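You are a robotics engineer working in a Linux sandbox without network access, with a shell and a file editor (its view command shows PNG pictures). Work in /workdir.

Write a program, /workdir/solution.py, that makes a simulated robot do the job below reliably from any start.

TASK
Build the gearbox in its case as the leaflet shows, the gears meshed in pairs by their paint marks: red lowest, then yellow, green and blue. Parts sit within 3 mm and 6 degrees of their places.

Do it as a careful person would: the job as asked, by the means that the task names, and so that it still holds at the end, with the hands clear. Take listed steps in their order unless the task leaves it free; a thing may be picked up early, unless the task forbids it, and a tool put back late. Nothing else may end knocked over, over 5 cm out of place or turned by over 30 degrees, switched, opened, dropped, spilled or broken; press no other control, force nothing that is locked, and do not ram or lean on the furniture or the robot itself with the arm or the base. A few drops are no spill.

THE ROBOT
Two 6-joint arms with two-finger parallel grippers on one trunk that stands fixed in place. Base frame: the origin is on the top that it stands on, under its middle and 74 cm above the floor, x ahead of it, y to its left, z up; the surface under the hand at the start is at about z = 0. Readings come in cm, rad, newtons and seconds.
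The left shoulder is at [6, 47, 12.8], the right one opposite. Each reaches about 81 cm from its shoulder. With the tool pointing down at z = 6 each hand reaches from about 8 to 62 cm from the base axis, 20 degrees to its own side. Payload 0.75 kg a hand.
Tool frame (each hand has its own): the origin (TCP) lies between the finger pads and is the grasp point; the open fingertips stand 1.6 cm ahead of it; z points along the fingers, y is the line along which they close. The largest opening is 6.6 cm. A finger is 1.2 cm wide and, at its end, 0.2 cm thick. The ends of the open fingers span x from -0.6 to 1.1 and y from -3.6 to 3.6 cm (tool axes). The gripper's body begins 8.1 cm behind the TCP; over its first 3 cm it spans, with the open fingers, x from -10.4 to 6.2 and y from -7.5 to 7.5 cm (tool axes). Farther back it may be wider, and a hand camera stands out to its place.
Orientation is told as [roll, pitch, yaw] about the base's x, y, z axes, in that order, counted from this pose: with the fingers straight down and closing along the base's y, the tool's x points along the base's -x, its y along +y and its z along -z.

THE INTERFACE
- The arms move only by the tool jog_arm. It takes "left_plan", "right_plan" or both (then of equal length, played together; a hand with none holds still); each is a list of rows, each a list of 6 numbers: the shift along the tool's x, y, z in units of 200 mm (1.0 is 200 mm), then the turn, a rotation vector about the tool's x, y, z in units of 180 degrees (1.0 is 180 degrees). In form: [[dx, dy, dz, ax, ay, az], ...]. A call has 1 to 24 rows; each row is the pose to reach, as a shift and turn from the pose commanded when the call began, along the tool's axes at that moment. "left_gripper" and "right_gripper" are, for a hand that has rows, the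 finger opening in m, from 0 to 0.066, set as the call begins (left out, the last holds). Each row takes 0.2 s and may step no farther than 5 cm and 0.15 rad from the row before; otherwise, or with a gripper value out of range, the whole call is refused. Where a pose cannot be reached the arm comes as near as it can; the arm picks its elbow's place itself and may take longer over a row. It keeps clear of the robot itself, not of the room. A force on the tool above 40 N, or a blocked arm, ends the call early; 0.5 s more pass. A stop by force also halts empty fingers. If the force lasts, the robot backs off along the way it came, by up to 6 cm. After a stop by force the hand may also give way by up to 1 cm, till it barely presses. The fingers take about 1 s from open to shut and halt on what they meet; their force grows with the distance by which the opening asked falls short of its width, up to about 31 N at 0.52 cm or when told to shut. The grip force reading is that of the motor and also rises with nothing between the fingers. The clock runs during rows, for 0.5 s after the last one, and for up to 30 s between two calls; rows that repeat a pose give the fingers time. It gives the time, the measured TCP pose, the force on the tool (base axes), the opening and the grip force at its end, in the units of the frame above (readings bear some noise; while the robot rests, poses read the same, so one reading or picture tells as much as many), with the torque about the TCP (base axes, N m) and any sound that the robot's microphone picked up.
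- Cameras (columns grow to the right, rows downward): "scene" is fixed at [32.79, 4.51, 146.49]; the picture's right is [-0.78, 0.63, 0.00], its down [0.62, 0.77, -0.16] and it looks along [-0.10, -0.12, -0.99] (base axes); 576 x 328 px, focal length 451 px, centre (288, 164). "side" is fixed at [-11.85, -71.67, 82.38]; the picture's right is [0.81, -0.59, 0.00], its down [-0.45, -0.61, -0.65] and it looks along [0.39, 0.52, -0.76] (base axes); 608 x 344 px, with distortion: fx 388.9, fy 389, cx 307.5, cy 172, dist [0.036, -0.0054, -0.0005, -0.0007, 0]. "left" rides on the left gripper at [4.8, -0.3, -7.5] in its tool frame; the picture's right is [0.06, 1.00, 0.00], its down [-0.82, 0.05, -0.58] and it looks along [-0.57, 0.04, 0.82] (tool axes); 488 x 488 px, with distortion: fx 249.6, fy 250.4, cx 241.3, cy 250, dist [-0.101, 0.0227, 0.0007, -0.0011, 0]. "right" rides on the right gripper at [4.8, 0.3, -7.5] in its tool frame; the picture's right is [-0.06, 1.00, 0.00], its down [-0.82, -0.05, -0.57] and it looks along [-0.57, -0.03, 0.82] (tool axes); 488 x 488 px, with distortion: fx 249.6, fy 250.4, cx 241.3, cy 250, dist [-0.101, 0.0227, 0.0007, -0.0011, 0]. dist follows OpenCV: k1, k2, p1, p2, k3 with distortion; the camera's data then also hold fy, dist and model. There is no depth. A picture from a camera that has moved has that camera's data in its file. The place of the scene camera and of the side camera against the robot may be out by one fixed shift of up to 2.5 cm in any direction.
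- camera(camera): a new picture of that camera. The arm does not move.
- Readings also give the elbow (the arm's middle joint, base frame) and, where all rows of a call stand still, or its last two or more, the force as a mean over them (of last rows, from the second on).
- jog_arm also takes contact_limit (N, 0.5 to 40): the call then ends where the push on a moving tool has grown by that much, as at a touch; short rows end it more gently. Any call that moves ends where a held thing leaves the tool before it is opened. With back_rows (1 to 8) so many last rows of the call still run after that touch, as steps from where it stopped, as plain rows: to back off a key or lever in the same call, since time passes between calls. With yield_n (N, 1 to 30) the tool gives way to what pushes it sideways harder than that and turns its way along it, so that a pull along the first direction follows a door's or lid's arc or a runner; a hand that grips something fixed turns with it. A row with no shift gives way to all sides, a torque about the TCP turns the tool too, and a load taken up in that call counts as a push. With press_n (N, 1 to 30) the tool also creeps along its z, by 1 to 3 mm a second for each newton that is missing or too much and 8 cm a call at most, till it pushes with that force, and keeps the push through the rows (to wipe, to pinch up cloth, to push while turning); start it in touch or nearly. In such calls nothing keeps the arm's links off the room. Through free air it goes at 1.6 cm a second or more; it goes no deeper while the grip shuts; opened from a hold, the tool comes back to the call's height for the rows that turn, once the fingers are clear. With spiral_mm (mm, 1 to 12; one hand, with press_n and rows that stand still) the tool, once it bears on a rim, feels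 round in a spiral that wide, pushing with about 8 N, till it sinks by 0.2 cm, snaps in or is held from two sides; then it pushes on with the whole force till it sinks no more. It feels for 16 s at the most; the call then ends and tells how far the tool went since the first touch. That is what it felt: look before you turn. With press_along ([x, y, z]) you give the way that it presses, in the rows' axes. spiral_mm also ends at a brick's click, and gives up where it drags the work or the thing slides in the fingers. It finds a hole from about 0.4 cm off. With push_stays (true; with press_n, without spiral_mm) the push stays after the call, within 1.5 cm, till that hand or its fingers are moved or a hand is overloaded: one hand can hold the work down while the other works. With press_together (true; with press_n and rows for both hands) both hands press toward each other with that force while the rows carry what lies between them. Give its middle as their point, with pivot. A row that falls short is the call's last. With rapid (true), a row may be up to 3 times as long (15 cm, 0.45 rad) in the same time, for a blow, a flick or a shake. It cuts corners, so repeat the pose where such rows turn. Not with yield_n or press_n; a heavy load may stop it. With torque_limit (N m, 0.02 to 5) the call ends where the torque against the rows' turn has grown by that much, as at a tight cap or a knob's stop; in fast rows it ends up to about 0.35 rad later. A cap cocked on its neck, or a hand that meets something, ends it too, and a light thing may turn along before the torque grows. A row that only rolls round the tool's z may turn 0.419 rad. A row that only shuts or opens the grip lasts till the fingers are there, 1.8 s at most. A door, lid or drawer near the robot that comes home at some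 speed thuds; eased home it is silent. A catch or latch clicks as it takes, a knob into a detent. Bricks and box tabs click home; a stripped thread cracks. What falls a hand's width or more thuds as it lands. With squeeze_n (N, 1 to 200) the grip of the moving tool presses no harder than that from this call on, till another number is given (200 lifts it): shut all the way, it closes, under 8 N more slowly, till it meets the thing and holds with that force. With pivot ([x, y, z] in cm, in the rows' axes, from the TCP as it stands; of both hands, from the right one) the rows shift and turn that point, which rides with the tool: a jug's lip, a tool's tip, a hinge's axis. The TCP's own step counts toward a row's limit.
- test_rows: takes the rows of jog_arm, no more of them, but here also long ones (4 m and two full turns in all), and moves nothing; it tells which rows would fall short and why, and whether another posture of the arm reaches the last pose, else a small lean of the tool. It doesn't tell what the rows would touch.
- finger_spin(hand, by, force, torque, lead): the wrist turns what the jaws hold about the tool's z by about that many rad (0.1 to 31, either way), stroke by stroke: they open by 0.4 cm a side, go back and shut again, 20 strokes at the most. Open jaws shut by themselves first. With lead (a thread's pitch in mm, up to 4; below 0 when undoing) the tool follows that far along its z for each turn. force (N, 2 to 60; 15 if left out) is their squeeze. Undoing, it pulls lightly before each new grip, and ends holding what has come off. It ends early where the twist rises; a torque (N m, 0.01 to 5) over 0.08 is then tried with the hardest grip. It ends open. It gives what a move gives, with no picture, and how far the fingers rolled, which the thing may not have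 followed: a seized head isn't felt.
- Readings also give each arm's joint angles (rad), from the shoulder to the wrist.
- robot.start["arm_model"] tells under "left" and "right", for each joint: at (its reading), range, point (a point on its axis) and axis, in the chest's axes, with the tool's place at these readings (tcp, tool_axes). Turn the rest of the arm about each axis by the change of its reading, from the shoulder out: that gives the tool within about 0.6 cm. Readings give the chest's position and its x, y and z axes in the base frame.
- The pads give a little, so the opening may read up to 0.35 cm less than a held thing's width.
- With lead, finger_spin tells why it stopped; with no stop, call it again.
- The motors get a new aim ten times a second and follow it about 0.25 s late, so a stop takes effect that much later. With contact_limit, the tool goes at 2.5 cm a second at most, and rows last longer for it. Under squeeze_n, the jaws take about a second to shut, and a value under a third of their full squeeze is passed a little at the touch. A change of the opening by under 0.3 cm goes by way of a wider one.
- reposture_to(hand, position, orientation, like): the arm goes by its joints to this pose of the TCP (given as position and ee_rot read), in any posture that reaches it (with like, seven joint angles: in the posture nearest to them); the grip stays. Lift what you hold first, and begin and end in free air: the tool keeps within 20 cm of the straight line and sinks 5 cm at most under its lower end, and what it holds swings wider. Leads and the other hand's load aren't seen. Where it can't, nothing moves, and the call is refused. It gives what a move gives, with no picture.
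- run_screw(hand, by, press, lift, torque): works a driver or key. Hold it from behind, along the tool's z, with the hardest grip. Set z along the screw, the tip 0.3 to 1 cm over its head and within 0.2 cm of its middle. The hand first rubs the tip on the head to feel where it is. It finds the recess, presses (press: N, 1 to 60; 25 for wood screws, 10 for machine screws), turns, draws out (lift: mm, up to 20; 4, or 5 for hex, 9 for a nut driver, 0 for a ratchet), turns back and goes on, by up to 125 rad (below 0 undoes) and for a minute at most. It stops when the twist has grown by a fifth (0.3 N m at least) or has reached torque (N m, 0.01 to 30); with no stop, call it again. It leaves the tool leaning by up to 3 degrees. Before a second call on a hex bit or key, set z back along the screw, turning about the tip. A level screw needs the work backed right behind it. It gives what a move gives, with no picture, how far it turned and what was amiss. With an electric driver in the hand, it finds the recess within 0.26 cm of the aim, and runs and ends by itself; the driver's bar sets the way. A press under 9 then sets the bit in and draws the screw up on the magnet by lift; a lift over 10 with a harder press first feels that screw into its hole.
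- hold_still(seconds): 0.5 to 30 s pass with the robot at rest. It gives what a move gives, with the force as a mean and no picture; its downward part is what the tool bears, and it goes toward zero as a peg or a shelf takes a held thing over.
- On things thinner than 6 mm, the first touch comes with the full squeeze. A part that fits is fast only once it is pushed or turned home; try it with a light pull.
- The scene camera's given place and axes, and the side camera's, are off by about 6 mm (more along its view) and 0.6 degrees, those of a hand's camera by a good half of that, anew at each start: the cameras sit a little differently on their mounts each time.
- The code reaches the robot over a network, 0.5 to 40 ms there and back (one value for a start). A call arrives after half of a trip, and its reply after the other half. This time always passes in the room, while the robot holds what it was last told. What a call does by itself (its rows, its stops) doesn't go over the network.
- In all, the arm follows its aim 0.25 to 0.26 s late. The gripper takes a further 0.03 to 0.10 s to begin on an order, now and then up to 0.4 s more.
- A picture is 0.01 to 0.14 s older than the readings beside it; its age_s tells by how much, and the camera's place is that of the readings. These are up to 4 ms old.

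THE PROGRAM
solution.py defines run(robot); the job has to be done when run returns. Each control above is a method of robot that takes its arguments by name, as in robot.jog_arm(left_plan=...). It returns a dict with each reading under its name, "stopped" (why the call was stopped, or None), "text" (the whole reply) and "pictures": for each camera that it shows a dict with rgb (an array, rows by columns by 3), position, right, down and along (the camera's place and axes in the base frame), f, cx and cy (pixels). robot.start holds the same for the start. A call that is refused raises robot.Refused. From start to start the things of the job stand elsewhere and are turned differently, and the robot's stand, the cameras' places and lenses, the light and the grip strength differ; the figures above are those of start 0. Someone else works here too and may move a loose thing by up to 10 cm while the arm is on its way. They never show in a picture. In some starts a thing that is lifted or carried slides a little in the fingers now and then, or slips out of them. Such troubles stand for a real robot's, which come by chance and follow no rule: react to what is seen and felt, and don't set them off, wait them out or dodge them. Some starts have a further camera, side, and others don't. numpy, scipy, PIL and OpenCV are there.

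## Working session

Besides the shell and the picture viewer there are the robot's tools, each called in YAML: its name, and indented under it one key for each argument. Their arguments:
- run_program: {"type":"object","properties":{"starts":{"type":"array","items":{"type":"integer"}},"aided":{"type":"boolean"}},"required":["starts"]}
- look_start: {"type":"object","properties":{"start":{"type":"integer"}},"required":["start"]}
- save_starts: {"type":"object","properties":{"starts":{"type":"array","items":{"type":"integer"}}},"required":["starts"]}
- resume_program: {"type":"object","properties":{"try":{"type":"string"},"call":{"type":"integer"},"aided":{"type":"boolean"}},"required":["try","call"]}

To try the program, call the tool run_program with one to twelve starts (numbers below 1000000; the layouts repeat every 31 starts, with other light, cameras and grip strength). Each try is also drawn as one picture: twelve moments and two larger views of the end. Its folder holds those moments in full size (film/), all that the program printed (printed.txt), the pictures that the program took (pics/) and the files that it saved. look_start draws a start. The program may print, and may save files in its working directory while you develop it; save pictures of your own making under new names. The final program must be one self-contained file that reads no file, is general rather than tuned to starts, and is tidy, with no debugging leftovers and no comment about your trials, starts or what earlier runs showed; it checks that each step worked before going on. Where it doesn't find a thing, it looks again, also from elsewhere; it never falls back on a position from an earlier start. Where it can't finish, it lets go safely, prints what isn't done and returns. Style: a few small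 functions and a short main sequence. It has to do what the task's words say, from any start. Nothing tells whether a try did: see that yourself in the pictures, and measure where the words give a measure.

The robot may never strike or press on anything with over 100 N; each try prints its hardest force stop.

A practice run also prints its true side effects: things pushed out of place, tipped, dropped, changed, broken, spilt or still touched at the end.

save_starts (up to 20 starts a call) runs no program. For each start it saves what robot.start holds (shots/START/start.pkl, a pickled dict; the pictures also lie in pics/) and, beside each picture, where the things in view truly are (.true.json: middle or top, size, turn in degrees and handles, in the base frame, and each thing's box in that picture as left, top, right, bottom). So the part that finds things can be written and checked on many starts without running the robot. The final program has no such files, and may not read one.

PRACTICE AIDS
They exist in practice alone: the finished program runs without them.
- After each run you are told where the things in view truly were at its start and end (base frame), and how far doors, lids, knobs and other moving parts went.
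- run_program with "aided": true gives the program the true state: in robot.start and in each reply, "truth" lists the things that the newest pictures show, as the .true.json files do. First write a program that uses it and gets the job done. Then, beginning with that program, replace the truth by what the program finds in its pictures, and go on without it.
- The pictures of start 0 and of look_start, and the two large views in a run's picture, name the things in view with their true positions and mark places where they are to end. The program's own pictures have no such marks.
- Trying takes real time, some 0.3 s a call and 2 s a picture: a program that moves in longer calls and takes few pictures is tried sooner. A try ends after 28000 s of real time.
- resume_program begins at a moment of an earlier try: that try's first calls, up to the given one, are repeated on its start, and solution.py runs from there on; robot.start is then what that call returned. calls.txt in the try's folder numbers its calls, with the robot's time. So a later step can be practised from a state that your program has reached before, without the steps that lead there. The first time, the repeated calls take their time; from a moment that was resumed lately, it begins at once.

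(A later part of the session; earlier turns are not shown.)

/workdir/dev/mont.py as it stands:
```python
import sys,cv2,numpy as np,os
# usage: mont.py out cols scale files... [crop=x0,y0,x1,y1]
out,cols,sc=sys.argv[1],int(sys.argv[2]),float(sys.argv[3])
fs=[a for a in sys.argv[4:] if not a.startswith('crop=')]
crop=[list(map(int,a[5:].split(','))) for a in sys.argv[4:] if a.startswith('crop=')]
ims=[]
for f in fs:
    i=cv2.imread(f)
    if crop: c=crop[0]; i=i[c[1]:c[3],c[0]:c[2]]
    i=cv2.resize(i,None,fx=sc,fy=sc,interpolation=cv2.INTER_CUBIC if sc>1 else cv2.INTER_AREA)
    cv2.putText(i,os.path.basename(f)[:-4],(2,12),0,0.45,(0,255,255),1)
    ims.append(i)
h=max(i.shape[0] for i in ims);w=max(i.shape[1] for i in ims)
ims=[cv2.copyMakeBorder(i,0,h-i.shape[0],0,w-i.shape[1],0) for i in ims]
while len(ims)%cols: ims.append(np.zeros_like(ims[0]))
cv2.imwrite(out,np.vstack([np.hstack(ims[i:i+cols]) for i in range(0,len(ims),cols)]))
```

View /workdir/pics/chk290.png

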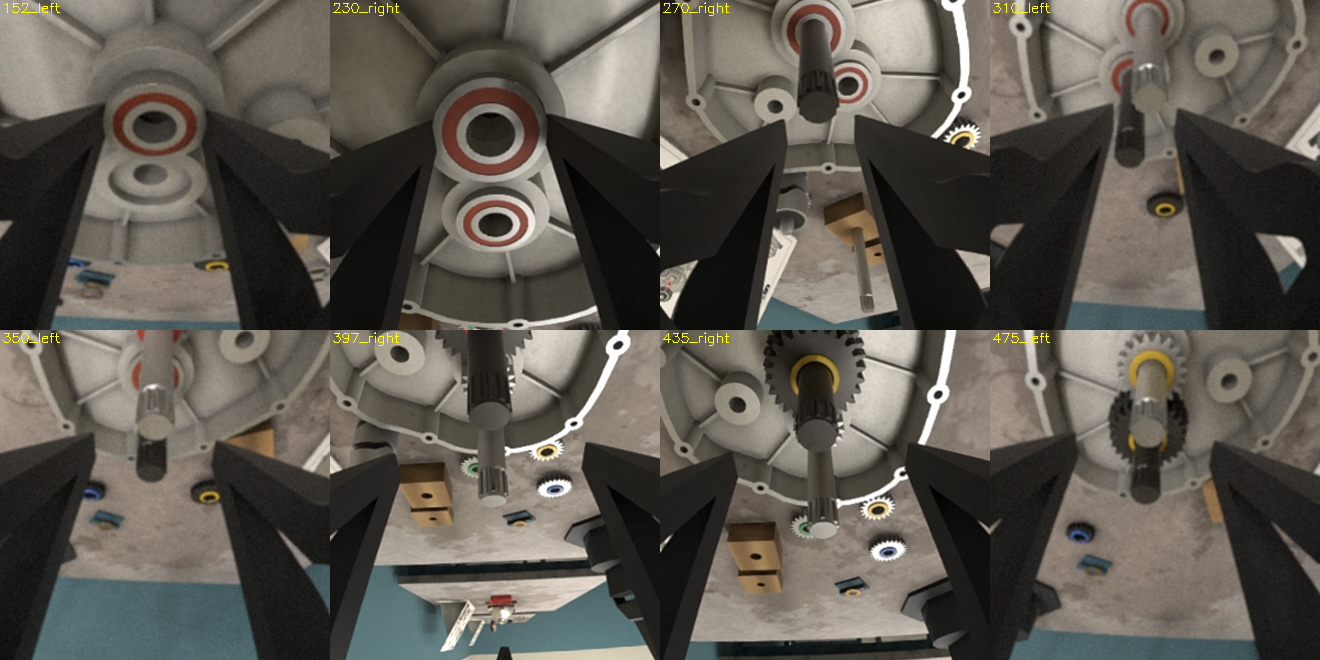

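View /workdir/pics/chk291.png

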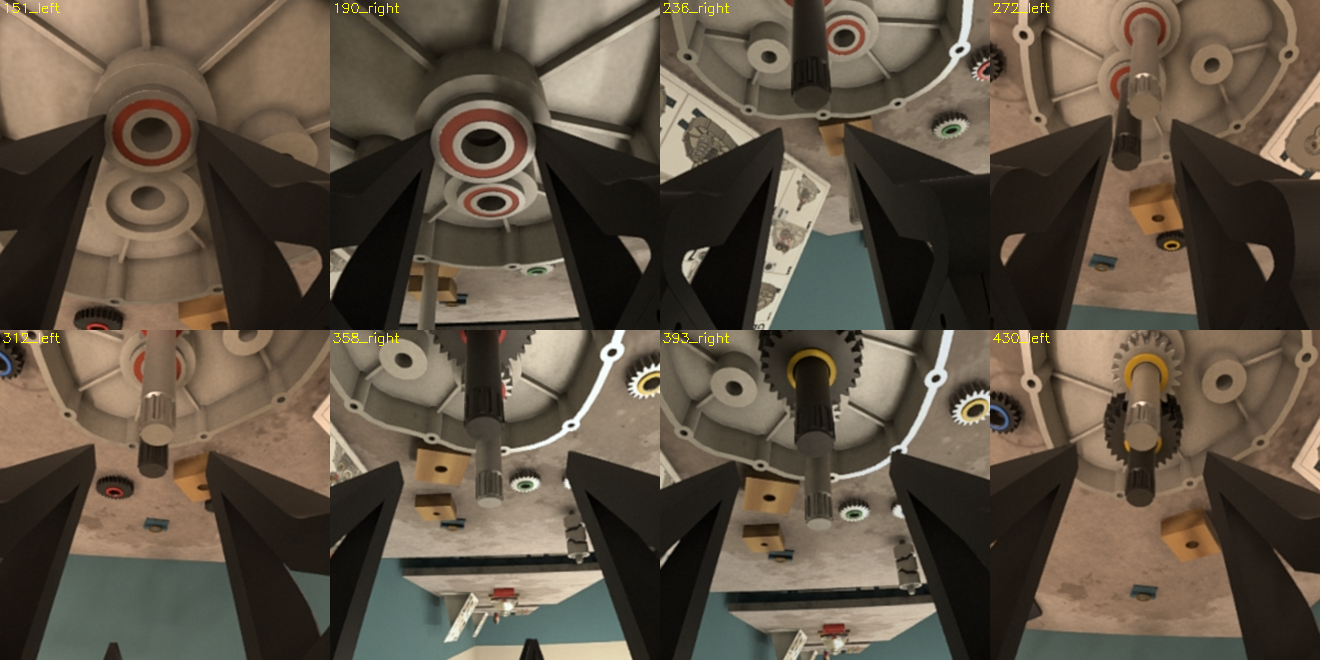

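View /workdir/pics/chk292.png

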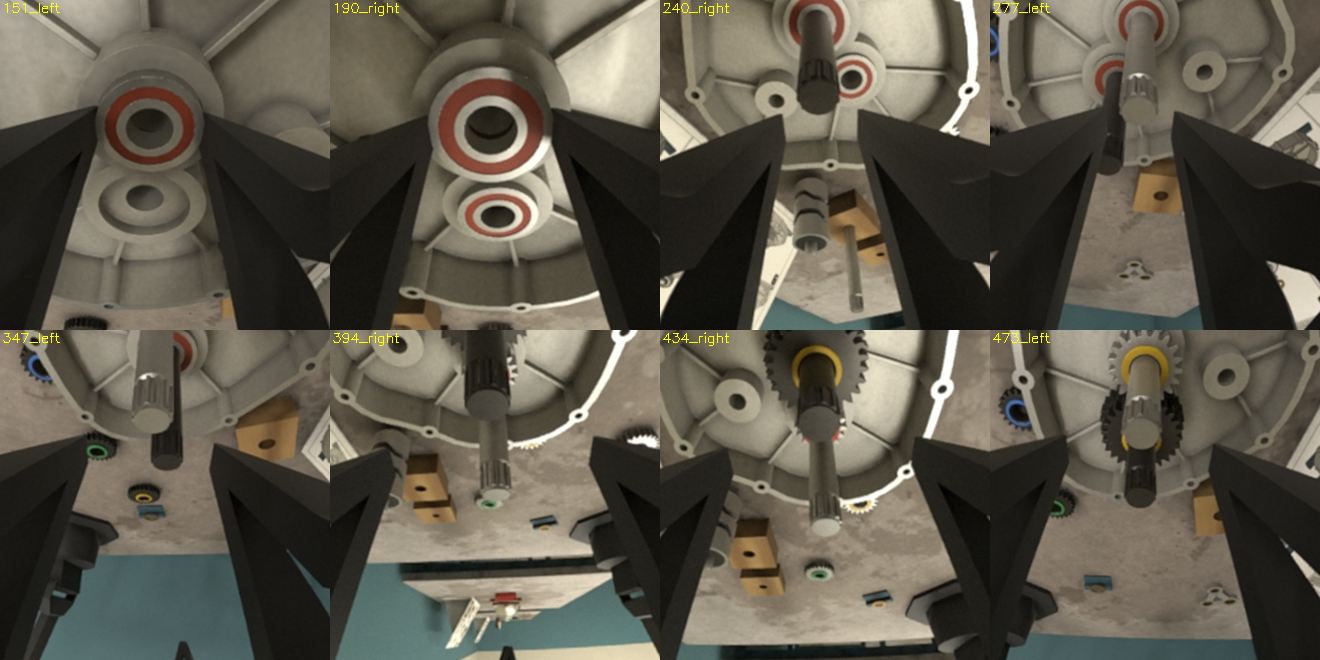

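```bash
cd /workdir; python3 dev/mont.py pics/a.png 2 2.2 crop=130,0,380,200 runs/042_start290/pics/350_left.png runs/042_start290/pics/397_right.png runs/042_start291/pics/312_left.png runs/042_start291/pics/358_right.png; python3 -m py_compile solution.py && cmp solution.py runs/042_start290/solution.py && echo "final file = tested file"
```

```text
final file = tested file
```

View /workdir/pics/a.png

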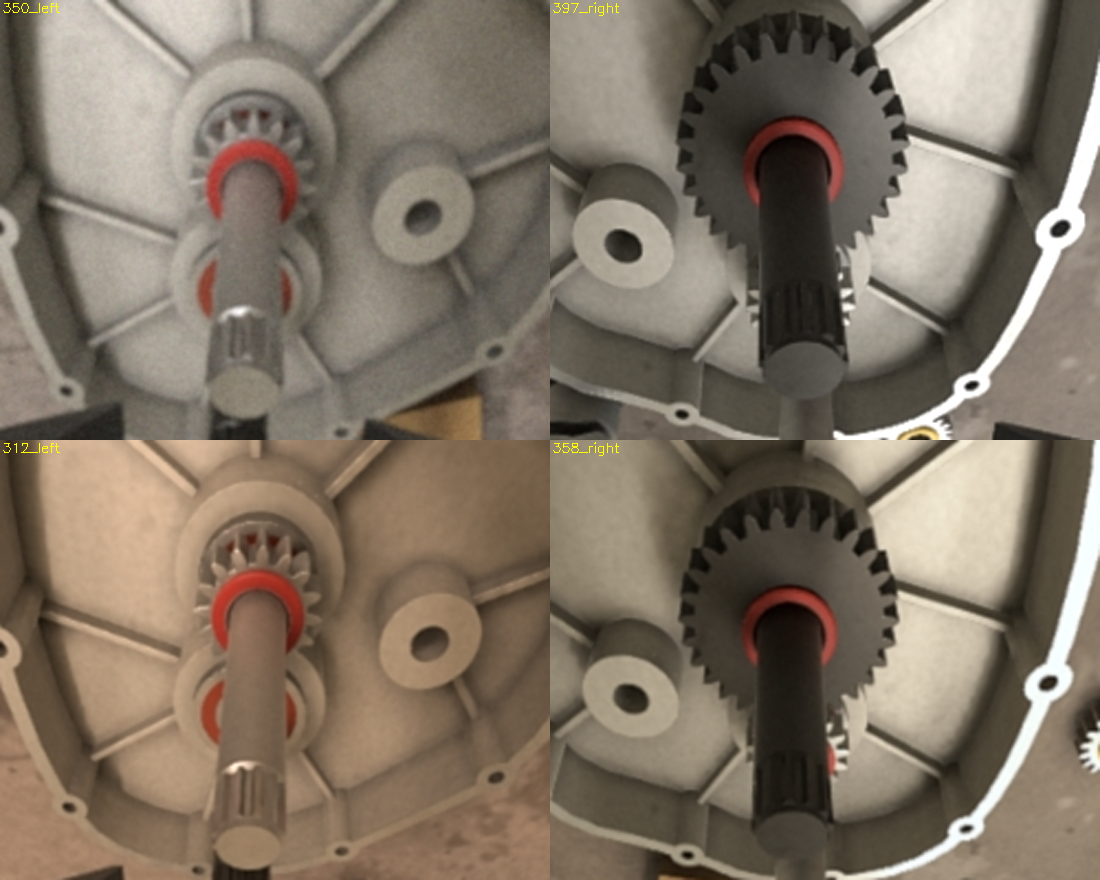

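```bash
cd /workdir; python3 -m py_compile solution.py && cmp solution.py runs/042_start315/solution.py && echo "final file = tested file"; for d in runs/042_start*; do echo "== $d"; cut -c1-150 $d/printed.txt; done
```

```text
final file = tested file
== runs/042_start290
The large ball bearing: the right arm was stopped (stopped in row 5 (right hand): the held thing left the tool; the commanded pose is now the measured
The green marked output gear: it is no longer to be seen where it was.
The green marked output gear: the right arm was stopped (stopped in row 5 (right hand): the held thing left the tool; the commanded pose is now the me
The blue marked input gear: the left arm was stopped (stopped in row 5 (left hand): the held thing left the tool; the commanded pose is now the measur
The gearbox is built.
== runs/042_start291
The gearbox is built.
== runs/042_start292
The red marked input gear: it is no longer to be seen where it was.
The gearbox is built.
== runs/042_start294
The gearbox is built.
== runs/042_start296
The red marked input gear: it is not to be seen in its place.
The gearbox is built.
== runs/042_start299
The red marked output gear: the right arm was stopped (stopped in row 3 (right hand): the force on the tool passed its limit at 41 N (the readings are
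The yellow marked output gear: the right arm was stopped (stopped in row 5 (right hand): the held thing left the tool; the commanded pose is now the m
The green marked input gear: the left arm was stopped (stopped in row 18 (left hand): the held thing left the tool; the commanded pose is now the meas
The green marked input gear: the fingers did not close on its middle.
The blue marked output gear: the right arm was stopped (stopped in row 9 (right hand): the held thing left the tool; the commanded pose is now the mea
The gearbox is built.
== runs/042_start301
The gearbox is built.
== runs/042_start303
The gearbox is built.
== runs/042_start306
The yellow marked input gear: the right arm was stopped (stopped in row 11 (right hand): the held thing left the tool; the commanded pose is now the m
The small shaft washer: it is not in the fingers as it should be.
The gearbox is built.
== runs/042_start307
The small ball bearing: the right arm was stopped (stopped in row 2 (right hand): the held thing left the tool; the commanded pose is now the measured
The large ball bearing: the right arm was stopped (stopped in row 20 (right hand): the held thing left the tool; the commanded pose is now the measure
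The gearbox is built.
== runs/042_start313
The bearing plate: it is no longer to be seen where it was.
The bearing plate: it is not in the fingers as it should be.
The gearbox is built.
== runs/042_start315
The gearbox is built.
```

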